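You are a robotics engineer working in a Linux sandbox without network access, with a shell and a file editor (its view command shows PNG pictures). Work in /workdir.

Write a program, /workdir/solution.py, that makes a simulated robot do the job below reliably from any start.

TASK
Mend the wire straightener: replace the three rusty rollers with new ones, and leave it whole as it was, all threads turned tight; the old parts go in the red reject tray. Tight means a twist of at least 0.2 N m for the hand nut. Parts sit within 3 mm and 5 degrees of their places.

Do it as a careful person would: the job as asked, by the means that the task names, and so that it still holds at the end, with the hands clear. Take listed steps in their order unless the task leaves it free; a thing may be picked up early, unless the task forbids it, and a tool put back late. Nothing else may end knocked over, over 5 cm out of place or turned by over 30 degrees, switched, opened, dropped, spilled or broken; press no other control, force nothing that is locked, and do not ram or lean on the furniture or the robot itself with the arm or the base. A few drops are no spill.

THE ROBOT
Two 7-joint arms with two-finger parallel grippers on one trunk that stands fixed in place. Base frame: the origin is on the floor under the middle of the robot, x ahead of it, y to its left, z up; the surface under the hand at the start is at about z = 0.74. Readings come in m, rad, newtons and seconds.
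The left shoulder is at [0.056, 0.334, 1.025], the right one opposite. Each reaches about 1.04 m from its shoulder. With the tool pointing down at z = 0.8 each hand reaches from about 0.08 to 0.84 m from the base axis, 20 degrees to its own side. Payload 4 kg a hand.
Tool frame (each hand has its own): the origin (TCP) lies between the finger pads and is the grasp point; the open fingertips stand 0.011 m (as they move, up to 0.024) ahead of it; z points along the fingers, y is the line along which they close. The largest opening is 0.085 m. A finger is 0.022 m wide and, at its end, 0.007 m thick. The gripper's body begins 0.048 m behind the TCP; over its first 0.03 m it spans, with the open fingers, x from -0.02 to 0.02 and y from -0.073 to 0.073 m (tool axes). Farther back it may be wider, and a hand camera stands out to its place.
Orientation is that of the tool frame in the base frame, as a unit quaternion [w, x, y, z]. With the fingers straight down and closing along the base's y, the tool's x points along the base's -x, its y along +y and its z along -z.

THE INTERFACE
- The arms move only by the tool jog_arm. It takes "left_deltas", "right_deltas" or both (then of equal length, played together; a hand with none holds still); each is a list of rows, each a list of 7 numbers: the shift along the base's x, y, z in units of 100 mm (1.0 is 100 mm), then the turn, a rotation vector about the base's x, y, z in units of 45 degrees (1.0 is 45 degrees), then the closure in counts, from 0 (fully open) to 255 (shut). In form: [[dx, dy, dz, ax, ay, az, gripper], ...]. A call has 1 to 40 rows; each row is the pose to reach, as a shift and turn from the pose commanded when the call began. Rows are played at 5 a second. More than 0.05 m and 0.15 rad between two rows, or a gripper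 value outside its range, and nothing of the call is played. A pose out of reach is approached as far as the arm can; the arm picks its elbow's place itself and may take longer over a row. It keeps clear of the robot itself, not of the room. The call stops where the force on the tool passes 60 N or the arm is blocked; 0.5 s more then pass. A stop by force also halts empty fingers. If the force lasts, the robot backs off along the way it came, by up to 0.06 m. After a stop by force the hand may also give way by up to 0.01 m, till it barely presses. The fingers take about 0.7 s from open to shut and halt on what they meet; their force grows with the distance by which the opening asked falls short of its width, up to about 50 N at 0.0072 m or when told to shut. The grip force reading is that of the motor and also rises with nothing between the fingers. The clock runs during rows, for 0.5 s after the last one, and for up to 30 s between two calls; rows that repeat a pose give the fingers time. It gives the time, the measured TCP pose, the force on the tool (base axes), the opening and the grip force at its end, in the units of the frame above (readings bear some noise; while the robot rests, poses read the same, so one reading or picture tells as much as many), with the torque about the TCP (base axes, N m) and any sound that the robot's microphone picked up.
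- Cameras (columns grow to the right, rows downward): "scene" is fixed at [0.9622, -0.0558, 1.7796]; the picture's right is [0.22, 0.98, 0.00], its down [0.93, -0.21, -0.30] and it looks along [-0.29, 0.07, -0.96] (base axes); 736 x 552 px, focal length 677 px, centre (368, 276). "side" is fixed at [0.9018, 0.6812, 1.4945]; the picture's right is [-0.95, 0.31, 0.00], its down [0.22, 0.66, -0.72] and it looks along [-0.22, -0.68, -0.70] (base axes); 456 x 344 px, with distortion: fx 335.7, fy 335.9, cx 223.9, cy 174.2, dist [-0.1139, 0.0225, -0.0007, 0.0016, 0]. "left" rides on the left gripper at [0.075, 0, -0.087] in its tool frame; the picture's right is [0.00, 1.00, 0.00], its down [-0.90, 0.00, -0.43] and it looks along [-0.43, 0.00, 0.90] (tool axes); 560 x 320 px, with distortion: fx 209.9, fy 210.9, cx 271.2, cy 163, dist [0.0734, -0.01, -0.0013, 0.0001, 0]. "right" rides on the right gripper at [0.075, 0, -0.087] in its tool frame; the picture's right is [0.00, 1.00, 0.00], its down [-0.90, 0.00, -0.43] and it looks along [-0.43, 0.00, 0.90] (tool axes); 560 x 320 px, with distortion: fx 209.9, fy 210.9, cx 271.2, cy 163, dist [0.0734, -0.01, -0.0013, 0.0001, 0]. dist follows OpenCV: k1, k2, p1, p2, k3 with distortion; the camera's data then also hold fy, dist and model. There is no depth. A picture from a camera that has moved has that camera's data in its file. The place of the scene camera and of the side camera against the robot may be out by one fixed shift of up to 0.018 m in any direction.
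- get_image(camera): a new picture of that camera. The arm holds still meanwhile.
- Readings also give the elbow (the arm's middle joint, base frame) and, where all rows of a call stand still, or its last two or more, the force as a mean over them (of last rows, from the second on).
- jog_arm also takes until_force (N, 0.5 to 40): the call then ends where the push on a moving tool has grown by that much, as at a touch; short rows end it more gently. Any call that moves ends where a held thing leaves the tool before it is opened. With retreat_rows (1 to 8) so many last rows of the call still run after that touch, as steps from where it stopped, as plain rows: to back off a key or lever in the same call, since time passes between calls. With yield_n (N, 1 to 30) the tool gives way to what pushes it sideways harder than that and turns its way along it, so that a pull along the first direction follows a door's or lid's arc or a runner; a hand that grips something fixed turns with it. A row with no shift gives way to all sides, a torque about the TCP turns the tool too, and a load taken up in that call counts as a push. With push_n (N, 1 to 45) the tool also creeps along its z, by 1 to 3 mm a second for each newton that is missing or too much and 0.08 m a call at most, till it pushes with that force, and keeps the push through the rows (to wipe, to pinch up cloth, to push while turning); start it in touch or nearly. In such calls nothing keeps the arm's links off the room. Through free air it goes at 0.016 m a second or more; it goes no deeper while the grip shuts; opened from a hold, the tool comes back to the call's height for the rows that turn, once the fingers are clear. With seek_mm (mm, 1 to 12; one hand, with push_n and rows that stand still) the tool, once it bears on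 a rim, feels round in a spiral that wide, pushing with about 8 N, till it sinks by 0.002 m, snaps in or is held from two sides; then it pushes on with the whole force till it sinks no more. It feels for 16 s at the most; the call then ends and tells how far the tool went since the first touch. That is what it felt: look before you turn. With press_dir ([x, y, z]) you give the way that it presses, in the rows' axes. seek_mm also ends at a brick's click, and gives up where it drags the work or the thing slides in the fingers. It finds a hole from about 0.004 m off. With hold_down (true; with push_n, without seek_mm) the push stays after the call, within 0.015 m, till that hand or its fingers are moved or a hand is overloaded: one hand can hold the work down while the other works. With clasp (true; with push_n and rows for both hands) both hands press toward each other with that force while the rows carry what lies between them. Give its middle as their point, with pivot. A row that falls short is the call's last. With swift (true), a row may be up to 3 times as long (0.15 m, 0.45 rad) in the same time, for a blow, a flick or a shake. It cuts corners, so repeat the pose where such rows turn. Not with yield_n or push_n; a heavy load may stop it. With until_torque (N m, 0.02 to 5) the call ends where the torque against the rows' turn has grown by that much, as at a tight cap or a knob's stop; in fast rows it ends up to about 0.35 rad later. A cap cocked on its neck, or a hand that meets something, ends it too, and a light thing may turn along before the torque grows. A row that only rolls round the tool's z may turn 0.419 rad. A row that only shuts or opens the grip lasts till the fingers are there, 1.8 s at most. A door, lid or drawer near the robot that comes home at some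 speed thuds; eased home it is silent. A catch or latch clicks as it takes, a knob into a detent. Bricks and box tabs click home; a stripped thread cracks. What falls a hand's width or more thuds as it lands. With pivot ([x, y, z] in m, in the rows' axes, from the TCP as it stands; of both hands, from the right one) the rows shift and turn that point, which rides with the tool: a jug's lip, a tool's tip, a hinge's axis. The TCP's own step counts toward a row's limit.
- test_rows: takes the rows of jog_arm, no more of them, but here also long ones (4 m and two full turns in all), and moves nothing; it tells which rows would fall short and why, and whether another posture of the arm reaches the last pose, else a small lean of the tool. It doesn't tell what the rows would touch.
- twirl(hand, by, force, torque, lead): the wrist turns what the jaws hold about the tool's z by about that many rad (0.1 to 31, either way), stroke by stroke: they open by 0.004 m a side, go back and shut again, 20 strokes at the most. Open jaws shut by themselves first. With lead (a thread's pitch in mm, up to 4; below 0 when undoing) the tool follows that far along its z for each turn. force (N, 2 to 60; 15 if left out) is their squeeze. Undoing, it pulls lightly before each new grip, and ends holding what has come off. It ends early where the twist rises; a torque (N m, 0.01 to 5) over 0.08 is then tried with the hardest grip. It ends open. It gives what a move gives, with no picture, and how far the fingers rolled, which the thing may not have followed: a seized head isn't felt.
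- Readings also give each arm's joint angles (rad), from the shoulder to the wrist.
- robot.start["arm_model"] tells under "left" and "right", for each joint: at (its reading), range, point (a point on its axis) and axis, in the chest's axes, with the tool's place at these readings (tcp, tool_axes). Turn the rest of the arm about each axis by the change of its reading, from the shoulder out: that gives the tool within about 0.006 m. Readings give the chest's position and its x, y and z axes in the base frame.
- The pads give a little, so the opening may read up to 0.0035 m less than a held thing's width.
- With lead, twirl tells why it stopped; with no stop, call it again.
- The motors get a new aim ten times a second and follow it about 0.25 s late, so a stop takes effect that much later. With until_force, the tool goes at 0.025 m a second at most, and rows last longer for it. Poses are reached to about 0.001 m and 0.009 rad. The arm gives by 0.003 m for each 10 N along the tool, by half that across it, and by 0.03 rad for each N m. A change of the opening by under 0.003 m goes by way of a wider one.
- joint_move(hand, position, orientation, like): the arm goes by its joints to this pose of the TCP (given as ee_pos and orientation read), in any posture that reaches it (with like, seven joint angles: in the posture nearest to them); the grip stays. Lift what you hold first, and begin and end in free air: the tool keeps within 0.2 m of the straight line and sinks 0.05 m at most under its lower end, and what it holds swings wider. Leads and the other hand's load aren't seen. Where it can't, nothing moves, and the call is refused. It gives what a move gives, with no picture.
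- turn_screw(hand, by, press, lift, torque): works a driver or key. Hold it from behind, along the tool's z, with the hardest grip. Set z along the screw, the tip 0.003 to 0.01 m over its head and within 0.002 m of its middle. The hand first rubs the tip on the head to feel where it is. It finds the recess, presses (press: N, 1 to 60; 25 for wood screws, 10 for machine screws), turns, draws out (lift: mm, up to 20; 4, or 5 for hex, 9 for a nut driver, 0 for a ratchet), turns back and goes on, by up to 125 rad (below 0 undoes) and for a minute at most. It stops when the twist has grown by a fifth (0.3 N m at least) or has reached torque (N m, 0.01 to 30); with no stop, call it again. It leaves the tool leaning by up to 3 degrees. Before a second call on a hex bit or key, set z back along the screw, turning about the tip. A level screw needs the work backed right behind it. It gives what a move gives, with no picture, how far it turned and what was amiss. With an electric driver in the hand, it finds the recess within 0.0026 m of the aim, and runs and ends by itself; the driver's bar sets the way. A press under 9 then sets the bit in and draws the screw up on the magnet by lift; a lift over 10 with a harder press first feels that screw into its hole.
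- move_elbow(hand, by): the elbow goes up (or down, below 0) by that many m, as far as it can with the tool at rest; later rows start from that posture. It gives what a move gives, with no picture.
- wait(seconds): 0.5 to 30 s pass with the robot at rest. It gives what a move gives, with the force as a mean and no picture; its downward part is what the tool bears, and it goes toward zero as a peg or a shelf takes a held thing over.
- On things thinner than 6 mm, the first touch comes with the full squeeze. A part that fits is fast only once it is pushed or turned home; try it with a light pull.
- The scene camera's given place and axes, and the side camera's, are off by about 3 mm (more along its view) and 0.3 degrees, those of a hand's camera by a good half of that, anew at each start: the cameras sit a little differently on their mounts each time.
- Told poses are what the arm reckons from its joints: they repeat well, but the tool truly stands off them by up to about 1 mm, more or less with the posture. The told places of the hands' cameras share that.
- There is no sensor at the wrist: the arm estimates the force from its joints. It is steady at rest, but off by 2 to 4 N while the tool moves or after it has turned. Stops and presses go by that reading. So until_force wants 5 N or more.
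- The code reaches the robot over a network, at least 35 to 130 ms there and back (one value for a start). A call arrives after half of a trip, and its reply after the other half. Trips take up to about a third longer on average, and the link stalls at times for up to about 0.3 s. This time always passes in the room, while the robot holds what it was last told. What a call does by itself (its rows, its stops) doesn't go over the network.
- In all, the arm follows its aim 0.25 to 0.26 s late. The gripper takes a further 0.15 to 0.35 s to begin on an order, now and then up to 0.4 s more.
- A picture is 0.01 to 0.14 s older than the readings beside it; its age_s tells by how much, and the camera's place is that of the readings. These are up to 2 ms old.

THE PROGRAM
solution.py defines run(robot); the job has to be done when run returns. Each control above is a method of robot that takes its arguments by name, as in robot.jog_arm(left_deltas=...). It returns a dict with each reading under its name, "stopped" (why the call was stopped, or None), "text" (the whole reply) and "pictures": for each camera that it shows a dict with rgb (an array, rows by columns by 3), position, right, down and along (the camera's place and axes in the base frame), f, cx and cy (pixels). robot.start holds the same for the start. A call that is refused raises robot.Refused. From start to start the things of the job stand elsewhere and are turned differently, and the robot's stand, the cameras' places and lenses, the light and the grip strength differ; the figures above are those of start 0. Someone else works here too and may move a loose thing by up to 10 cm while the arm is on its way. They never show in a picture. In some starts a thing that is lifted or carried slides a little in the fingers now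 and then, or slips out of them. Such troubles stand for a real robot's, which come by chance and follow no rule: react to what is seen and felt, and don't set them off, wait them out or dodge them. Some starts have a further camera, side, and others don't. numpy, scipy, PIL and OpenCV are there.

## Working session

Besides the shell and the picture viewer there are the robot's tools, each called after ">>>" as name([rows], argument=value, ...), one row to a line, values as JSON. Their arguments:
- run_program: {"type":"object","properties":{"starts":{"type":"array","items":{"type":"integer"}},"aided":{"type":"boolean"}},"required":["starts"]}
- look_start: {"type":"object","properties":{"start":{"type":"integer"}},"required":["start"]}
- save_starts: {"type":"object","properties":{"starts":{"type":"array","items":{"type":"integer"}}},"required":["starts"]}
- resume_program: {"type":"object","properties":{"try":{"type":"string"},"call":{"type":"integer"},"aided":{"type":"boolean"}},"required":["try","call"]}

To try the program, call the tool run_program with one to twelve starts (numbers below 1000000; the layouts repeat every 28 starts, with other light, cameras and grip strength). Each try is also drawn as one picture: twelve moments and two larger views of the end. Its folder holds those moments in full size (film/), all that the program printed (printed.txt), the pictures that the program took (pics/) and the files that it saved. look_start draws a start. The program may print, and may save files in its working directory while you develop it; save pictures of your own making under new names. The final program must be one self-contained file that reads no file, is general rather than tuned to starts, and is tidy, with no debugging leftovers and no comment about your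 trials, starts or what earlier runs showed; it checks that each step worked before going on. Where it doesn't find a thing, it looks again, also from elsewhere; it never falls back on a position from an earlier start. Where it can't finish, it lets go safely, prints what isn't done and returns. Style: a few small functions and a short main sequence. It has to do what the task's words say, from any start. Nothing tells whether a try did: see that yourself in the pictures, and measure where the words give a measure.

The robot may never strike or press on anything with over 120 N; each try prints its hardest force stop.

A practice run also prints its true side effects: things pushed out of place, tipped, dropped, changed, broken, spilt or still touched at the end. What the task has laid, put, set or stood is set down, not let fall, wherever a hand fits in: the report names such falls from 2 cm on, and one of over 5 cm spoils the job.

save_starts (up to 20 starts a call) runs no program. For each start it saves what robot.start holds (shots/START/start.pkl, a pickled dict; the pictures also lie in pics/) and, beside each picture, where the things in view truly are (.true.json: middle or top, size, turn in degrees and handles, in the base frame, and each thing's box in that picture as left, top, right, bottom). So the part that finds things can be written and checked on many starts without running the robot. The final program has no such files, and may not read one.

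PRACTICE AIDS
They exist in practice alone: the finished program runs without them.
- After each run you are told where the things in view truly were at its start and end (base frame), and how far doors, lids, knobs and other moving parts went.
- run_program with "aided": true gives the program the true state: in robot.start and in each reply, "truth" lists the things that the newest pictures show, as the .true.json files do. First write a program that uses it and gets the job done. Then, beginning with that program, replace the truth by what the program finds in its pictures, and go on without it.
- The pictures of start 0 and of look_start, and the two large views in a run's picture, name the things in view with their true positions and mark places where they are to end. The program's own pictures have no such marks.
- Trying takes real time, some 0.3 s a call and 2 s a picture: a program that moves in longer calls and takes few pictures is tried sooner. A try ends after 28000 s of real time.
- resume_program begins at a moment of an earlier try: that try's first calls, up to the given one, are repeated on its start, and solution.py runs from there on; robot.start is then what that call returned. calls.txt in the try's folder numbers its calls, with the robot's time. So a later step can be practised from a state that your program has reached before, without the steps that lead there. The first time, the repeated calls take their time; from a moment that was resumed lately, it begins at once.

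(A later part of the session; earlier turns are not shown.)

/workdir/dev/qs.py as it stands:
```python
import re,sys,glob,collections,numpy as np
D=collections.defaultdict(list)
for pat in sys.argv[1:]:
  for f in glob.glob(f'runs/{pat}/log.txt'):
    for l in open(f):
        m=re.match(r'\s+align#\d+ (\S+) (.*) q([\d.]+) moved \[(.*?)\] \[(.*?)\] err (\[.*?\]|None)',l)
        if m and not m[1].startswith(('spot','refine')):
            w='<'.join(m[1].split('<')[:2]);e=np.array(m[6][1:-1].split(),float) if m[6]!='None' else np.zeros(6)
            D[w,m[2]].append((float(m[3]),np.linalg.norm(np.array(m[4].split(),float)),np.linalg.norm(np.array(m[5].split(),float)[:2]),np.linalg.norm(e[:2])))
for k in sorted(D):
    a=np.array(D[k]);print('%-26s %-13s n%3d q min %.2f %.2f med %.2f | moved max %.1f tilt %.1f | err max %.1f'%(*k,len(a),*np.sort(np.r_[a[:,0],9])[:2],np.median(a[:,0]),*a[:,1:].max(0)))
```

>>> run_program(starts=[71,79,80,82,59,62,63,66,67,69,74,81], aided=true)

```text
start 71: the program ran to its end; ended at 1010 s after 443 calls; force stops 0; side effects: none; picture: runs/016_start71/film.png
truly, at the start (base frame, m): straightener body middle [0.708, -0.063, 0.775], turned -90.0 degrees; grooved roller middle [0.728, 0.03, 0.773], turned -90.0 degrees; grooved roller middle [0.831, 0.108, 0.749], turned 146.0 degrees; grooved roller middle [0.616, 0.307, 0.749], turned -20.0 degrees; grooved roller middle [0.688, -0.063, 0.773], turned -90.0 degrees; grooved roller middle [0.728, -0.094, 0.773], turned -90.0 degrees; grooved roller middle [0.688, -0.125, 0.773], turned -90.0 degrees; grooved roller middle [0.817, -0.011, 0.749], turned 1.0 degrees; long keeper bar middle [0.728, -0.063, 0.788], turned -90.0 degrees; short keeper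 bar middle [0.688, -0.063, 0.788], turned -90.0 degrees; roller guard middle [0.708, -0.063, 0.809], turned -90.0 degrees; hand nut middle [0.708, 0.082, 0.808], turned -90.0 degrees; hand nut middle [0.707, -0.208, 0.808], turned -90.0 degrees; rusty roller middle [0.688, -0.001, 0.773], turned -90.0 degrees; rusty roller middle [0.728, -0.032, 0.773], turned -90.0 degrees; rusty roller middle [0.727, -0.156, 0.773], turned -90.0 degrees
truly, at the end (base frame, m): straightener body middle [0.708, -0.063, 0.775], turned -90.0 degrees; grooved roller middle [0.728, 0.03, 0.773], turned -90.0 degrees; grooved roller middle [0.688, -0.001, 0.773], turned 158.0 degrees; grooved roller middle [0.728, -0.032, 0.773], turned 9.0 degrees; grooved roller middle [0.688, -0.063, 0.773], turned -90.0 degrees; grooved roller middle [0.728, -0.094, 0.773], turned -90.0 degrees; grooved roller middle [0.687, -0.125, 0.773], turned -90.0 degrees; grooved roller middle [0.728, -0.156, 0.773], turned -24.0 degrees; long keeper bar middle [0.728, -0.063, 0.788], turned -90.0 degrees; short keeper bar middle [0.688, -0.063, 0.788], turned -91.0 degrees; roller guard middle [0.708, -0.062, 0.809], turned -91.0 degrees; hand nut middle [0.708, 0.082, 0.808], turned 147.0 degrees; hand nut middle [0.707, -0.208, 0.808], turned 125.0 degrees; rusty roller middle [0.662, -0.351, 0.753], turned -90.0 degrees; rusty roller middle [0.778, -0.351, 0.753], turned -120.0 degrees; rusty roller middle [0.721, -0.347, 0.753], turned -41.0 degrees
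The rollers are replaced and the straightener is whole and tight.

start 79: the program ran to its end; ended at 1059 s after 446 calls; force stops 0; side effects: none; picture: runs/016_start79/film.png
truly, at the start (base frame, m): straightener body middle [0.669, 0.084, 0.775], turned 90.0 degrees; grooved roller middle [0.65, -0.009, 0.773], turned 90.0 degrees; grooved roller middle [0.561, -0.075, 0.749], turned -15.0 degrees; grooved roller middle [0.472, -0.19, 0.749], turned -124.0 degrees; grooved roller middle [0.689, 0.084, 0.773], turned 90.0 degrees; grooved roller middle [0.649, 0.115, 0.773], turned 90.0 degrees; grooved roller middle [0.689, 0.146, 0.773], turned 90.0 degrees; grooved roller middle [0.866, -0.16, 0.759], turned 127.0 degrees; long keeper bar middle [0.649, 0.084, 0.788], turned 90.0 degrees; short keeper bar middle [0.689, 0.084, 0.788], turned 90.0 degrees; roller guard middle [0.669, 0.084, 0.809], turned 90.0 degrees; hand nut middle [0.67, -0.061, 0.808], turned 90.0 degrees; hand nut middle [0.668, 0.229, 0.808], turned 90.0 degrees; rusty roller middle [0.69, 0.022, 0.773], turned 90.0 degrees; rusty roller middle [0.65, 0.053, 0.773], turned 90.0 degrees; rusty roller middle [0.649, 0.177, 0.773], turned 90.0 degrees
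truly, at the end (base frame, m): straightener body middle [0.669, 0.084, 0.775], turned 90.0 degrees; grooved roller middle [0.65, -0.009, 0.773], turned 90.0 degrees; grooved roller middle [0.65, 0.054, 0.773], turned 21.0 degrees; grooved roller middle [0.69, 0.023, 0.773], turned -111.0 degrees; grooved roller middle [0.689, 0.085, 0.773], turned 90.0 degrees; grooved roller middle [0.649, 0.115, 0.773], turned 87.0 degrees; grooved roller middle [0.689, 0.147, 0.773], turned 90.0 degrees; grooved roller middle [0.649, 0.178, 0.773], turned 119.0 degrees; long keeper bar middle [0.649, 0.084, 0.788], turned 90.0 degrees; short keeper bar middle [0.689, 0.085, 0.788], turned 90.0 degrees; roller guard middle [0.67, 0.085, 0.809], turned 90.0 degrees; hand nut middle [0.67, -0.061, 0.808], turned -37.0 degrees; hand nut middle [0.668, 0.229, 0.808], turned -69.0 degrees; rusty roller middle [0.685, 0.35, 0.753], turned 60.0 degrees; rusty roller middle [0.569, 0.35, 0.753], turned 90.0 degrees; rusty roller middle [0.628, 0.35, 0.753], turned 139.0 degrees
The rollers are replaced and the straightener is whole and tight.

start 80: the program ran to its end; ended at 1047 s after 438 calls; force stops 0; side effects: none; picture: runs/016_start80/film.png
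truly, at the start (base frame, m): straightener body middle [0.637, 0.05, 0.775], turned 79.0 degrees; grooved roller middle [0.6, -0.038, 0.773], turned 79.0 degrees; grooved roller middle [0.63, -0.197, 0.759], turned -71.0 degrees; grooved roller middle [0.679, -0.28, 0.749], turned 30.0 degrees; grooved roller middle [0.657, 0.046, 0.773], turned 79.0 degrees; grooved roller middle [0.623, 0.084, 0.773], turned 79.0 degrees; grooved roller middle [0.668, 0.107, 0.773], turned 79.0 degrees; grooved roller middle [0.835, -0.198, 0.749], turned -104.0 degrees; long keeper bar middle [0.617, 0.054, 0.788], turned 79.0 degrees; short keeper bar middle [0.657, 0.046, 0.788], turned 79.0 degrees; roller guard middle [0.637, 0.05, 0.809], turned 79.0 degrees; hand nut middle [0.61, -0.092, 0.808], turned 79.0 degrees; hand nut middle [0.664, 0.192, 0.808], turned 79.0 degrees; rusty roller middle [0.645, -0.015, 0.773], turned 79.0 degrees; rusty roller middle [0.612, 0.023, 0.773], turned 79.0 degrees; rusty roller middle [0.635, 0.145, 0.773], turned 79.0 degrees
truly, at the end (base frame, m): straightener body middle [0.637, 0.05, 0.775], turned 79.0 degrees; grooved roller middle [0.6, -0.038, 0.773], turned 79.0 degrees; grooved roller middle [0.612, 0.023, 0.773], turned -104.0 degrees; grooved roller middle [0.645, -0.015, 0.773], turned 58.0 degrees; grooved roller middle [0.657, 0.046, 0.773], turned 79.0 degrees; grooved roller middle [0.623, 0.084, 0.773], turned 79.0 degrees; grooved roller middle [0.668, 0.107, 0.773], turned 79.0 degrees; grooved roller middle [0.635, 0.145, 0.773], turned -15.0 degrees; long keeper bar middle [0.618, 0.054, 0.788], turned 79.0 degrees; short keeper bar middle [0.657, 0.047, 0.788], turned 79.0 degrees; roller guard middle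 [0.638, 0.049, 0.809], turned 79.0 degrees; hand nut middle [0.61, -0.092, 0.808], turned -36.0 degrees; hand nut middle [0.664, 0.192, 0.808], turned -67.0 degrees; rusty roller middle [0.737, 0.35, 0.753], turned 60.0 degrees; rusty roller middle [0.622, 0.351, 0.753], turned 90.0 degrees; rusty roller middle [0.681, 0.353, 0.753], turned 140.0 degrees
The rollers are replaced and the straightener is whole and tight.

start 82: the program ran to its end; ended at 1174 s after 516 calls; force stops 0; side effects: none; picture: runs/016_start82/film.png
truly, at the start (base frame, m): straightener body middle [0.706, -0.061, 0.775], turned 96.0 degrees; grooved roller middle [0.696, -0.155, 0.773], turned 96.0 degrees; grooved roller middle [0.874, -0.1, 0.749], turned 169.0 degrees; grooved roller middle [0.648, -0.272, 0.759], turned 151.0 degrees; grooved roller middle [0.726, -0.059, 0.773], turned 96.0 degrees; grooved roller middle [0.683, -0.032, 0.773], turned 96.0 degrees; grooved roller middle [0.719, 0.003, 0.773], turned 96.0 degrees; grooved roller middle [0.562, -0.281, 0.749], turned -145.0 degrees; long keeper bar middle [0.686, -0.063, 0.788], turned 96.0 degrees; short keeper bar middle [0.726, -0.059, 0.788], turned 96.0 degrees; roller guard middle [0.706, -0.061, 0.809], turned 96.0 degrees; hand nut middle [0.722, -0.205, 0.808], turned 96.0 degrees; hand nut middle [0.691, 0.083, 0.808], turned 96.0 degrees; rusty roller middle [0.733, -0.12, 0.773], turned 96.0 degrees; rusty roller middle [0.69, -0.094, 0.773], turned 96.0 degrees; rusty roller middle [0.676, 0.029, 0.773], turned 96.0 degrees
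truly, at the end (base frame, m): straightener body middle [0.706, -0.061, 0.775], turned 96.0 degrees; grooved roller middle [0.696, -0.156, 0.773], turned 96.0 degrees; grooved roller middle [0.677, 0.029, 0.773], turned 100.0 degrees; grooved roller middle [0.689, -0.094, 0.773], turned 157.0 degrees; grooved roller middle [0.726, -0.059, 0.773], turned 96.0 degrees; grooved roller middle [0.683, -0.032, 0.773], turned 96.0 degrees; grooved roller middle [0.719, 0.003, 0.773], turned 96.0 degrees; grooved roller middle [0.732, -0.12, 0.773], turned -115.0 degrees; long keeper bar middle [0.686, -0.063, 0.788], turned 96.0 degrees; short keeper bar middle [0.726, -0.058, 0.788], turned 96.0 degrees; roller guard middle [0.706, -0.061, 0.809], turned 96.0 degrees; hand nut middle [0.722, -0.205, 0.808], turned -23.0 degrees; hand nut middle [0.691, 0.083, 0.808], turned -24.0 degrees; rusty roller middle [0.74, 0.247, 0.753], turned 101.0 degrees; rusty roller middle [0.621, 0.25, 0.753], turned 82.0 degrees; rusty roller middle [0.675, 0.254, 0.753], turned 129.0 degrees
The rollers are replaced and the straightener is whole and tight.

start 59: the program ran to its end; ended at 1035 s after 438 calls; force stops 0; side effects: none; picture: runs/016_start59/film.png
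truly, at the start (base frame, m): straightener body middle [0.61, -0.08, 0.775], turned 67.0 degrees; grooved roller middle [0.555, -0.158, 0.773], turned 67.0 degrees; grooved roller middle [0.802, -0.432, 0.749], turned -150.0 degrees; grooved roller middle [0.46, -0.277, 0.749], turned -95.0 degrees; grooved roller middle [0.628, -0.088, 0.773], turned 67.0 degrees; grooved roller middle [0.603, -0.043, 0.773], turned 67.0 degrees; grooved roller middle [0.652, -0.03, 0.773], turned 67.0 degrees; grooved roller middle [0.658, -0.291, 0.749], turned 75.0 degrees; long keeper bar middle [0.591, -0.072, 0.788], turned 67.0 degrees; short keeper bar middle [0.628, -0.088, 0.788], turned 67.0 degrees; roller guard middle [0.61, -0.08, 0.809], turned 67.0 degrees; hand nut middle [0.553, -0.213, 0.808], turned 67.0 degrees; hand nut middle [0.666, 0.054, 0.808], turned 67.0 degrees; rusty roller middle [0.604, -0.145, 0.773], turned 67.0 degrees; rusty roller middle [0.579, -0.101, 0.773], turned 67.0 degrees; rusty roller middle [0.627, 0.014, 0.773], turned 67.0 degrees
truly, at the end (base frame, m): straightener body middle [0.61, -0.08, 0.775], turned 67.0 degrees; grooved roller middle [0.555, -0.158, 0.773], turned 67.0 degrees; grooved roller middle [0.627, 0.014, 0.773], turned -57.0 degrees; grooved roller middle [0.579, -0.1, 0.773], turned -77.0 degrees; grooved roller middle [0.628, -0.087, 0.773], turned 67.0 degrees; grooved roller middle [0.603, -0.043, 0.773], turned 67.0 degrees; grooved roller middle [0.652, -0.03, 0.773], turned 67.0 degrees; grooved roller middle [0.604, -0.145, 0.773], turned -7.0 degrees; long keeper bar middle [0.592, -0.072, 0.788], turned 67.0 degrees; short keeper bar middle [0.628, -0.087, 0.788], turned 67.0 degrees; roller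 guard middle [0.609, -0.08, 0.809], turned 67.0 degrees; hand nut middle [0.553, -0.213, 0.808], turned -100.0 degrees; hand nut middle [0.666, 0.054, 0.808], turned -79.0 degrees; rusty roller middle [0.57, 0.2, 0.753], turned 81.0 degrees; rusty roller middle [0.688, 0.2, 0.753], turned 39.0 degrees; rusty roller middle [0.626, 0.199, 0.753], turned 128.0 degrees
The rollers are replaced and the straightener is whole and tight.

start 62: the program ran to its end; ended at 1037 s after 443 calls; force stops 0; side effects: none; picture: runs/016_start62/film.png
truly, at the start (base frame, m): straightener body middle [0.609, 0.133, 0.775], turned 89.0 degrees; grooved roller middle [0.587, 0.04, 0.773], turned 89.0 degrees; grooved roller middle [0.481, 0.096, 0.749], turned -123.0 degrees; grooved roller middle [0.853, -0.197, 0.749], turned -2.0 degrees; grooved roller middle [0.629, 0.132, 0.773], turned 89.0 degrees; grooved roller middle [0.59, 0.164, 0.773], turned 89.0 degrees; grooved roller middle [0.63, 0.194, 0.773], turned 89.0 degrees; grooved roller middle [0.521, -0.093, 0.749], turned 169.0 degrees; long keeper bar middle [0.589, 0.133, 0.788], turned 89.0 degrees; short keeper bar middle [0.629, 0.132, 0.788], turned 89.0 degrees; roller guard middle [0.609, 0.133, 0.809], turned 89.0 degrees; hand nut middle [0.606, -0.012, 0.808], turned 89.0 degrees; hand nut middle [0.612, 0.278, 0.808], turned 89.0 degrees; rusty roller middle [0.628, 0.07, 0.773], turned 89.0 degrees; rusty roller middle [0.588, 0.102, 0.773], turned 89.0 degrees; rusty roller middle [0.591, 0.226, 0.773], turned 89.0 degrees
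truly, at the end (base frame, m): straightener body middle [0.609, 0.133, 0.775], turned 89.0 degrees; grooved roller middle [0.587, 0.04, 0.773], turned 89.0 degrees; grooved roller middle [0.628, 0.07, 0.773], turned -65.0 degrees; grooved roller middle [0.591, 0.227, 0.773], turned 89.0 degrees; grooved roller middle [0.629, 0.132, 0.773], turned 89.0 degrees; grooved roller middle [0.59, 0.165, 0.773], turned 88.0 degrees; grooved roller middle [0.63, 0.194, 0.773], turned 89.0 degrees; grooved roller middle [0.589, 0.102, 0.773], turned -150.0 degrees; long keeper bar middle [0.589, 0.134, 0.788], turned 89.0 degrees; short keeper bar middle [0.63, 0.133, 0.788], turned 89.0 degrees; roller guard middle [0.609, 0.133, 0.809], turned 89.0 degrees; hand nut middle [0.606, -0.012, 0.808], turned -11.0 degrees; hand nut middle [0.612, 0.278, 0.808], turned -60.0 degrees; rusty roller middle [0.689, 0.399, 0.753], turned 70.0 degrees; rusty roller middle [0.572, 0.398, 0.753], turned 100.0 degrees; rusty roller middle [0.63, 0.403, 0.753], turned 150.0 degrees
The rollers are replaced and the straightener is whole and tight.

start 63: the program ran to its end; ended at 1022 s after 443 calls; force stops 0; side effects: none; picture: runs/016_start63/film.png
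truly, at the start (base frame, m): straightener body middle [0.655, 0.014, 0.775], turned 68.0 degrees; grooved roller middle [0.602, -0.065, 0.773], turned 68.0 degrees; grooved roller middle [0.492, -0.203, 0.749], turned 176.0 degrees; grooved roller middle [0.49, 0.077, 0.749], turned -145.0 degrees; grooved roller middle [0.673, 0.006, 0.773], turned 68.0 degrees; grooved roller middle [0.647, 0.05, 0.773], turned 68.0 degrees; grooved roller middle [0.696, 0.064, 0.773], turned 68.0 degrees; grooved roller middle [0.505, -0.322, 0.749], turned 47.0 degrees; long keeper bar middle [0.636, 0.021, 0.788], turned 68.0 degrees; short keeper bar middle [0.673, 0.007, 0.788], turned 68.0 degrees; roller guard middle [0.655, 0.014, 0.809], turned 68.0 degrees; hand nut middle [0.601, -0.121, 0.808], turned 68.0 degrees; hand nut middle [0.708, 0.149, 0.808], turned 68.0 degrees; rusty roller middle [0.65, -0.051, 0.773], turned 68.0 degrees; rusty roller middle [0.625, -0.008, 0.773], turned 68.0 degrees; rusty roller middle [0.67, 0.108, 0.773], turned 68.0 degrees
truly, at the end (base frame, m): straightener body middle [0.654, 0.014, 0.775], turned 68.0 degrees; grooved roller middle [0.602, -0.065, 0.773], turned 69.0 degrees; grooved roller middle [0.67, 0.107, 0.773], turned 154.0 degrees; grooved roller middle [0.625, -0.008, 0.773], turned -132.0 degrees; grooved roller middle [0.673, 0.007, 0.773], turned 68.0 degrees; grooved roller middle [0.647, 0.05, 0.773], turned 68.0 degrees; grooved roller middle [0.696, 0.064, 0.773], turned 68.0 degrees; grooved roller middle [0.65, -0.051, 0.773], turned 73.0 degrees; long keeper bar middle [0.636, 0.021, 0.788], turned 68.0 degrees; short keeper bar middle [0.673, 0.006, 0.788], turned 68.0 degrees; roller guard middle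 [0.655, 0.014, 0.809], turned 68.0 degrees; hand nut middle [0.601, -0.121, 0.808], turned -84.0 degrees; hand nut middle [0.708, 0.149, 0.808], turned -73.0 degrees; rusty roller middle [0.688, 0.303, 0.753], turned 55.0 degrees; rusty roller middle [0.577, 0.275, 0.753], turned 84.0 degrees; rusty roller middle [0.628, 0.286, 0.753], turned 133.0 degrees
The rollers are replaced and the straightener is whole and tight.

start 66: the program ran to its end; ended at 1026 s after 444 calls; force stops 0; side effects: none; picture: runs/016_start66/film.png
truly, at the start (base frame, m): straightener body middle [0.646, -0.084, 0.775], turned 94.0 degrees; grooved roller middle [0.632, -0.178, 0.773], turned 94.0 degrees; grooved roller middle [0.604, -0.466, 0.749], turned 87.0 degrees; grooved roller middle [0.521, -0.238, 0.749], turned 3.0 degrees; grooved roller middle [0.666, -0.082, 0.773], turned 94.0 degrees; grooved roller middle [0.624, -0.054, 0.773], turned 94.0 degrees; grooved roller middle [0.661, -0.02, 0.773], turned 94.0 degrees; grooved roller middle [0.867, -0.32, 0.749], turned 102.0 degrees; long keeper bar middle [0.626, -0.085, 0.788], turned 94.0 degrees; short keeper bar middle [0.666, -0.082, 0.788], turned 94.0 degrees; roller guard middle [0.646, -0.084, 0.809], turned 94.0 degrees; hand nut middle [0.655, -0.228, 0.808], turned 94.0 degrees; hand nut middle [0.636, 0.061, 0.808], turned 94.0 degrees; rusty roller middle [0.67, -0.144, 0.773], turned 94.0 degrees; rusty roller middle [0.628, -0.116, 0.773], turned 94.0 degrees; rusty roller middle [0.619, 0.008, 0.773], turned 94.0 degrees
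truly, at the end (base frame, m): straightener body middle [0.646, -0.084, 0.775], turned 94.0 degrees; grooved roller middle [0.632, -0.178, 0.773], turned 94.0 degrees; grooved roller middle [0.628, -0.116, 0.773], turned 109.0 degrees; grooved roller middle [0.669, -0.144, 0.773], turned 27.0 degrees; grooved roller middle [0.666, -0.082, 0.773], turned 94.0 degrees; grooved roller middle [0.624, -0.054, 0.773], turned 94.0 degrees; grooved roller middle [0.661, -0.02, 0.773], turned 94.0 degrees; grooved roller middle [0.62, 0.008, 0.773], turned -148.0 degrees; long keeper bar middle [0.625, -0.084, 0.788], turned 94.0 degrees; short keeper bar middle [0.666, -0.082, 0.788], turned 94.0 degrees; roller guard middle [0.646, -0.085, 0.809], turned 94.0 degrees; hand nut middle [0.655, -0.228, 0.808], turned -23.0 degrees; hand nut middle [0.636, 0.061, 0.808], turned -39.0 degrees; rusty roller middle [0.688, 0.2, 0.753], turned 100.0 degrees; rusty roller middle [0.572, 0.201, 0.753], turned 80.0 degrees; rusty roller middle [0.629, 0.202, 0.753], turned 129.0 degrees
The rollers are replaced and the straightener is whole and tight.

start 67: the program ran to its end; ended at 1032 s after 444 calls; force stops 0; side effects: none; picture: runs/016_start67/film.png
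truly, at the start (base frame, m): straightener body middle [0.64, 0.005, 0.775], turned 99.0 degrees; grooved roller middle [0.635, -0.09, 0.773], turned 99.0 degrees; grooved roller middle [0.672, -0.385, 0.749], turned -20.0 degrees; grooved roller middle [0.425, -0.322, 0.749], turned 110.0 degrees; grooved roller middle [0.66, 0.008, 0.773], turned 99.0 degrees; grooved roller middle [0.615, 0.032, 0.773], turned 99.0 degrees; grooved roller middle [0.65, 0.069, 0.773], turned 99.0 degrees; grooved roller middle [0.843, -0.039, 0.749], turned -21.0 degrees; long keeper bar middle [0.62, 0.002, 0.788], turned 99.0 degrees; short keeper bar middle [0.66, 0.008, 0.788], turned 99.0 degrees; roller guard middle [0.64, 0.005, 0.809], turned 99.0 degrees; hand nut middle [0.664, -0.138, 0.808], turned 99.0 degrees; hand nut middle [0.616, 0.148, 0.808], turned 99.0 degrees; rusty roller middle [0.67, -0.053, 0.773], turned 99.0 degrees; rusty roller middle [0.625, -0.029, 0.773], turned 99.0 degrees; rusty roller middle [0.605, 0.093, 0.773], turned 99.0 degrees
truly, at the end (base frame, m): straightener body middle [0.64, 0.005, 0.775], turned 99.0 degrees; grooved roller middle [0.635, -0.09, 0.773], turned 99.0 degrees; grooved roller middle [0.626, -0.029, 0.773], turned -8.0 degrees; grooved roller middle [0.669, -0.053, 0.773], turned 151.0 degrees; grooved roller middle [0.66, 0.008, 0.773], turned 99.0 degrees; grooved roller middle [0.615, 0.033, 0.773], turned 99.0 degrees; grooved roller middle [0.649, 0.069, 0.773], turned 99.0 degrees; grooved roller middle [0.605, 0.093, 0.773], turned -48.0 degrees; long keeper bar middle [0.62, 0.001, 0.788], turned 99.0 degrees; short keeper bar middle [0.66, 0.008, 0.788], turned 99.0 degrees; roller guard middle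 [0.639, 0.004, 0.809], turned 99.0 degrees; hand nut middle [0.664, -0.138, 0.808], turned -12.0 degrees; hand nut middle [0.616, 0.148, 0.808], turned -32.0 degrees; rusty roller middle [0.689, 0.301, 0.753], turned -160.0 degrees; rusty roller middle [0.572, 0.3, 0.753], turned 90.0 degrees; rusty roller middle [0.632, 0.3, 0.753], turned 140.0 degrees
The rollers are replaced and the straightener is whole and tight.

start 69: the program ran to its end; ended at 1100 s after 485 calls; force stops 0; side effects: none; picture: runs/016_start69/film.png
truly, at the start (base frame, m): straightener body middle [0.569, 0.019, 0.775], turned 89.0 degrees; grooved roller middle [0.548, -0.074, 0.773], turned 89.0 degrees; grooved roller middle [0.668, -0.37, 0.749], turned 82.0 degrees; grooved roller middle [0.679, -0.078, 0.749], turned -91.0 degrees; grooved roller middle [0.589, 0.019, 0.773], turned 89.0 degrees; grooved roller middle [0.549, 0.05, 0.773], turned 89.0 degrees; grooved roller middle [0.59, 0.081, 0.773], turned 89.0 degrees; grooved roller middle [0.394, -0.313, 0.749], turned 133.0 degrees; long keeper bar middle [0.549, 0.019, 0.788], turned 89.0 degrees; short keeper bar middle [0.589, 0.019, 0.788], turned 89.0 degrees; roller guard middle [0.569, 0.019, 0.809], turned 89.0 degrees; hand nut middle [0.568, -0.126, 0.808], turned 89.0 degrees; hand nut middle [0.57, 0.164, 0.808], turned 89.0 degrees; rusty roller middle [0.588, -0.043, 0.773], turned 89.0 degrees; rusty roller middle [0.549, -0.012, 0.773], turned 89.0 degrees; rusty roller middle [0.55, 0.112, 0.773], turned 89.0 degrees
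truly, at the end (base frame, m): straightener body middle [0.569, 0.019, 0.775], turned 89.0 degrees; grooved roller middle [0.548, -0.074, 0.773], turned 93.0 degrees; grooved roller middle [0.549, -0.012, 0.773], turned 86.0 degrees; grooved roller middle [0.55, 0.112, 0.773], turned -8.0 degrees; grooved roller middle [0.589, 0.019, 0.773], turned 89.0 degrees; grooved roller middle [0.549, 0.05, 0.773], turned 89.0 degrees; grooved roller middle [0.59, 0.081, 0.773], turned 89.0 degrees; grooved roller middle [0.588, -0.044, 0.773], turned 157.0 degrees; long keeper bar middle [0.549, 0.018, 0.788], turned 89.0 degrees; short keeper bar middle [0.589, 0.019, 0.788], turned 89.0 degrees; roller guard middle [0.57, 0.019, 0.809], turned 90.0 degrees; hand nut middle [0.568, -0.126, 0.808], turned -32.0 degrees; hand nut middle [0.571, 0.164, 0.808], turned -33.0 degrees; rusty roller middle [0.685, 0.279, 0.753], turned 20.0 degrees; rusty roller middle [0.57, 0.3, 0.753], turned 90.0 degrees; rusty roller middle [0.632, 0.299, 0.753], turned 138.0 degrees
The rollers are replaced and the straightener is whole and tight.

start 74: the program ran to its end; ended at 1106 s after 476 calls; force stops 0; side effects: none; picture: runs/016_start74/film.png
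truly, at the start (base frame, m): straightener body middle [0.701, -0.06, 0.775], turned 92.0 degrees; grooved roller middle [0.685, -0.153, 0.773], turned 92.0 degrees; grooved roller middle [0.647, -0.429, 0.749], turned -123.0 degrees; grooved roller middle [0.534, -0.263, 0.749], turned -58.0 degrees; grooved roller middle [0.721, -0.059, 0.773], turned 92.0 degrees; grooved roller middle [0.68, -0.03, 0.773], turned 92.0 degrees; grooved roller middle [0.719, 0.003, 0.773], turned 92.0 degrees; grooved roller middle [0.867, -0.349, 0.749], turned 107.0 degrees; long keeper bar middle [0.681, -0.061, 0.788], turned 92.0 degrees; short keeper bar middle [0.721, -0.059, 0.788], turned 92.0 degrees; roller guard middle [0.701, -0.06, 0.809], turned 92.0 degrees; hand nut middle [0.707, -0.205, 0.808], turned 92.0 degrees; hand nut middle [0.695, 0.085, 0.808], turned 92.0 degrees; rusty roller middle [0.724, -0.121, 0.773], turned 92.0 degrees; rusty roller middle [0.683, -0.092, 0.773], turned 92.0 degrees; rusty roller middle [0.677, 0.032, 0.773], turned 92.0 degrees
truly, at the end (base frame, m): straightener body middle [0.701, -0.06, 0.775], turned 92.0 degrees; grooved roller middle [0.685, -0.154, 0.773], turned 92.0 degrees; grooved roller middle [0.683, -0.091, 0.773], turned -104.0 degrees; grooved roller middle [0.724, -0.121, 0.773], turned -30.0 degrees; grooved roller middle [0.721, -0.059, 0.773], turned 92.0 degrees; grooved roller middle [0.68, -0.029, 0.773], turned 92.0 degrees; grooved roller middle [0.719, 0.003, 0.773], turned 92.0 degrees; grooved roller middle [0.677, 0.033, 0.773], turned -147.0 degrees; long keeper bar middle [0.682, -0.06, 0.788], turned 92.0 degrees; short keeper bar middle [0.721, -0.058, 0.788], turned 93.0 degrees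; roller guard middle [0.702, -0.061, 0.809], turned 92.0 degrees; hand nut middle [0.707, -0.205, 0.808], turned -19.0 degrees; hand nut middle [0.695, 0.085, 0.808], turned -24.0 degrees; rusty roller middle [0.736, 0.25, 0.753], turned 110.0 degrees; rusty roller middle [0.621, 0.251, 0.753], turned 79.0 degrees; rusty roller middle [0.679, 0.249, 0.753], turned 129.0 degrees
The rollers are replaced and the straightener is whole and tight.

start 81: the program ran to its end; ended at 1052 s after 455 calls; force stops 0; side effects: none; picture: runs/016_start81/film.png
truly, at the start (base frame, m): straightener body middle [0.616, 0.079, 0.775], turned 86.0 degrees; grooved roller middle [0.589, -0.012, 0.773], turned 86.0 degrees; grooved roller middle [0.457, -0.034, 0.749], turned 3.0 degrees; grooved roller middle [0.6, -0.294, 0.749], turned -81.0 degrees; grooved roller middle [0.636, 0.077, 0.773], turned 85.0 degrees; grooved roller middle [0.599, 0.111, 0.773], turned 86.0 degrees; grooved roller middle [0.641, 0.139, 0.773], turned 85.0 degrees; grooved roller middle [0.824, -0.041, 0.749], turned -120.0 degrees; long keeper bar middle [0.596, 0.08, 0.788], turned 86.0 degrees; short keeper bar middle [0.636, 0.077, 0.788], turned 86.0 degrees; roller guard middle [0.616, 0.079, 0.809], turned 86.0 degrees; hand nut middle [0.605, -0.066, 0.808], turned 86.0 degrees; hand nut middle [0.628, 0.223, 0.808], turned 86.0 degrees; rusty roller middle [0.632, 0.015, 0.773], turned 85.0 degrees; rusty roller middle [0.594, 0.049, 0.773], turned 86.0 degrees; rusty roller middle [0.604, 0.173, 0.773], turned 86.0 degrees
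truly, at the end (base frame, m): straightener body middle [0.616, 0.079, 0.775], turned 86.0 degrees; grooved roller middle [0.589, -0.013, 0.773], turned 86.0 degrees; grooved roller middle [0.631, 0.015, 0.773], turned 14.0 degrees; grooved roller middle [0.594, 0.049, 0.773], turned -89.0 degrees; grooved roller middle [0.636, 0.077, 0.773], turned 86.0 degrees; grooved roller middle [0.599, 0.112, 0.773], turned 86.0 degrees; grooved roller middle [0.641, 0.139, 0.773], turned 85.0 degrees; grooved roller middle [0.603, 0.173, 0.773], turned -160.0 degrees; long keeper bar middle [0.597, 0.081, 0.788], turned 85.0 degrees; short keeper bar middle [0.636, 0.077, 0.788], turned 85.0 degrees; roller guard middle [0.616, 0.078, 0.809], turned 86.0 degrees; hand nut middle [0.605, -0.066, 0.808], turned -28.0 degrees; hand nut middle [0.628, 0.223, 0.808], turned -65.0 degrees; rusty roller middle [0.686, 0.35, 0.753], turned 65.0 degrees; rusty roller middle [0.571, 0.35, 0.753], turned 90.0 degrees; rusty roller middle [0.628, 0.35, 0.753], turned 139.0 degrees
The rollers are replaced and the straightener is whole and tight.
```

```bash
cd /workdir && ls && ls runs | tail -15 && grep RETRY runs/016_*/log.txt; python3 dev/qs.py '016_*'; python3 dev/slides.py '016_*'; wc -l src/*.py
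```

```text
dev
pics
runs
shots
solution.py
src
start0
t.py
v
015_start75
015_start76
015_start77
016_start59
016_start62
016_start63
016_start66
016_start67
016_start69
016_start71
016_start74
016_start79
016_start80
016_start81
016_start82
runs/016_start69/log.txt:== RETRY STEP Slipped('a part slipped from the fingers')
runs/016_start74/log.txt:== RETRY STEP Slipped('a part slipped from the fingers')
runs/016_start81/log.txt:== RETRY STEP Slipped('a part slipped from the fingers')
runs/016_start82/log.txt:== RETRY STEP Slipped('a part slipped from the fingers')
runs/016_start82/log.txt:== RETRY STEP Slipped('a part slipped from the fingers')
best_fit<calibrate         body          n216 q min 0.23 0.26 med 0.65 | moved max 21.0 tilt 0.5 | err max 40.5
best_fit<spot              body          n132 q min 0.43 0.51 med 0.64 | moved max 21.1 tilt 0.2 | err max 76.1
calibrate<survey           body          n 24 q min 0.71 0.74 med 0.80 | moved max 3.9 tilt 0.2 | err max 2.1
let_go<refit               guard         n 12 q min 0.60 0.62 med 0.72 | moved max 2.0 tilt 0.9 | err max 3.0
let_go<refit               long bar      n 12 q min 0.71 0.80 med 0.89 | moved max 1.0 tilt 0.4 | err max 2.0
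let_go<refit               roller        n 36 q min 0.84 0.86 med 0.92 | moved max 1.7 tilt 0.3 | err max 2.1
let_go<refit               short bar     n 12 q min 0.77 0.78 med 0.92 | moved max 0.8 tilt 0.3 | err max 2.1
let_go<screw_on            nut           n 24 q min 0.78 0.79 med 0.89 | moved max 1.3 tilt 0.2 | err max 2.0
let_go<set_down            guard         n 12 q min 0.64 0.68 med 0.72 | moved max 1.3 tilt 0.2 | err max 2.0
let_go<set_down            long bar      n 12 q min 0.74 0.81 med 0.92 | moved max 1.4 tilt 0.1 | err max 1.4
let_go<set_down            nut           n 25 q min 0.74 0.77 med 0.88 | moved max 2.0 tilt 0.0 | err max 2.2
let_go<set_down            rusty roller  n 36 q min 0.76 0.77 med 0.82 | moved max 1.6 tilt 0.1 | err max 2.0
let_go<set_down            short bar     n 12 q min 0.75 0.77 med 0.92 | moved max 1.2 tilt 0.1 | err max 1.6
look<let_go                body          n 96 q min 0.70 0.71 med 0.84 | moved max 1.4 tilt 0.5 | err max 2.5
look<reach_for             body          n 72 q min 0.75 0.76 med 0.86 | moved max 3.8 tilt 0.2 | err max 2.2
look<reach_for             guard         n 12 q min 0.64 0.68 med 0.74 | moved max 1.4 tilt 0.2 | err max 1.8
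look<reach_for             long bar      n 12 q min 0.79 0.83 med 0.93 | moved max 0.9 tilt 0.1 | err max 1.4
look<reach_for             nut           n 28 q min 0.14 0.75 med 0.88 | moved max 6.0 tilt 0.0 | err max 87.0
look<reach_for             roller        n 33 q min 0.80 0.82 med 0.89 | moved max 3.1 tilt 0.0 | err max 2.0
look<reach_for             short bar     n 12 q min 0.79 0.85 med 0.94 | moved max 1.7 tilt 0.1 | err max 1.9
look<rusty_rollers         body          n 12 q min 0.82 0.85 med 0.90 | moved max 0.7 tilt 0.1 | err max 2.2
look<set_down              tray          n 39 q min 0.51 0.53 med 0.76 | moved max 10.0 tilt 0.8 | err max 0.0
look<slide_on              body          n 97 q min 0.61 0.69 med 0.82 | moved max 3.6 tilt 0.4 | err max 2.9
look<unscrew               body          n 24 q min 0.68 0.70 med 0.78 | moved max 3.1 tilt 0.2 | err max 2.2
look_at_load<set_down      guard         n 24 q min 0.51 0.54 med 0.65 | moved max 2.9 tilt 0.8 | err max 2.7
look_at_load<set_down      long bar      n 24 q min 0.82 0.83 med 0.90 | moved max 2.8 tilt 0.6 | err max 2.1
look_at_load<set_down      nut           n 50 q min 0.80 0.84 med 0.92 | moved max 1.9 tilt 0.5 | err max 1.8
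look_at_load<set_down      rusty roller  n 78 q min 0.75 0.75 med 0.80 | moved max 2.6 tilt 6.5 | err max 2.6
look_at_load<set_down      short bar     n 24 q min 0.87 0.87 med 0.92 | moved max 2.8 tilt 0.4 | err max 1.5
look_at_load<slide_on      guard         n 24 q min 0.62 0.63 med 0.71 | moved max 3.8 tilt 1.3 | err max 4.5
look_at_load<slide_on      long bar      n 24 q min 0.70 0.71 med 0.80 | moved max 1.9 tilt 0.4 | err max 2.5
look_at_load<slide_on      nut           n 48 q min 0.83 0.83 med 0.94 | moved max 1.9 tilt 0.7 | err max 2.1
look_at_load<slide_on      roller        n 74 q min 0.73 0.73 med 0.85 | moved max 2.7 tilt 6.2 | err max 2.7
look_at_load<slide_on      short bar     n 24 q min 0.69 0.73 med 0.81 | moved max 2.7 tilt 1.8 | err max 2.2
look_round<reach_for       board         n  6 q min 0.00 0.81 med 0.81 | moved max 0.7 tilt 0.1 | err max 0.0
look_round<reach_for       body          n  6 q min 0.00 0.74 med 0.76 | moved max 2.3 tilt 0.3 | err max 2.5
look_round<reach_for       roller        n  4 q min 0.85 0.87 med 0.87 | moved max 10.1 tilt 1.6 | err max 1.2
look_round<reach_for       rusty roller  n  1 q min 0.90 9.00 med 0.90 | moved max 0.3 tilt 0.8 | err max 1.7
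look_round<reach_for       short bar     n  1 q min 0.90 9.00 med 0.90 | moved max 0.1 tilt 0.1 | err max 1.1
survey<                    body          n 12 q min 0.80 0.81 med 0.84 | moved max 0.0 tilt 0.0 | err max 2.1
016_start59
    slide 302 roller guard [-1.   0.1  3.2] tilt 0
  205 src/a_model.py
  293 src/b_see.py
  301 src/c_arm.py
  196 src/d_find.py
  399 src/e_work.py
 1394 totalTraceback (most recent call last):
  File "/workdir/dev/slides.py", line 9, in <module>
    held=[t for t in r['truth'] if norm(np.array(t['centre'])-carried(P[h],UP*.015))<.02 and r[h+'_gripper_force']>20 and r[h+'_gripper_width']>.005]
                                                 ~^^^^^^^^^^
KeyError: 'centre'
```

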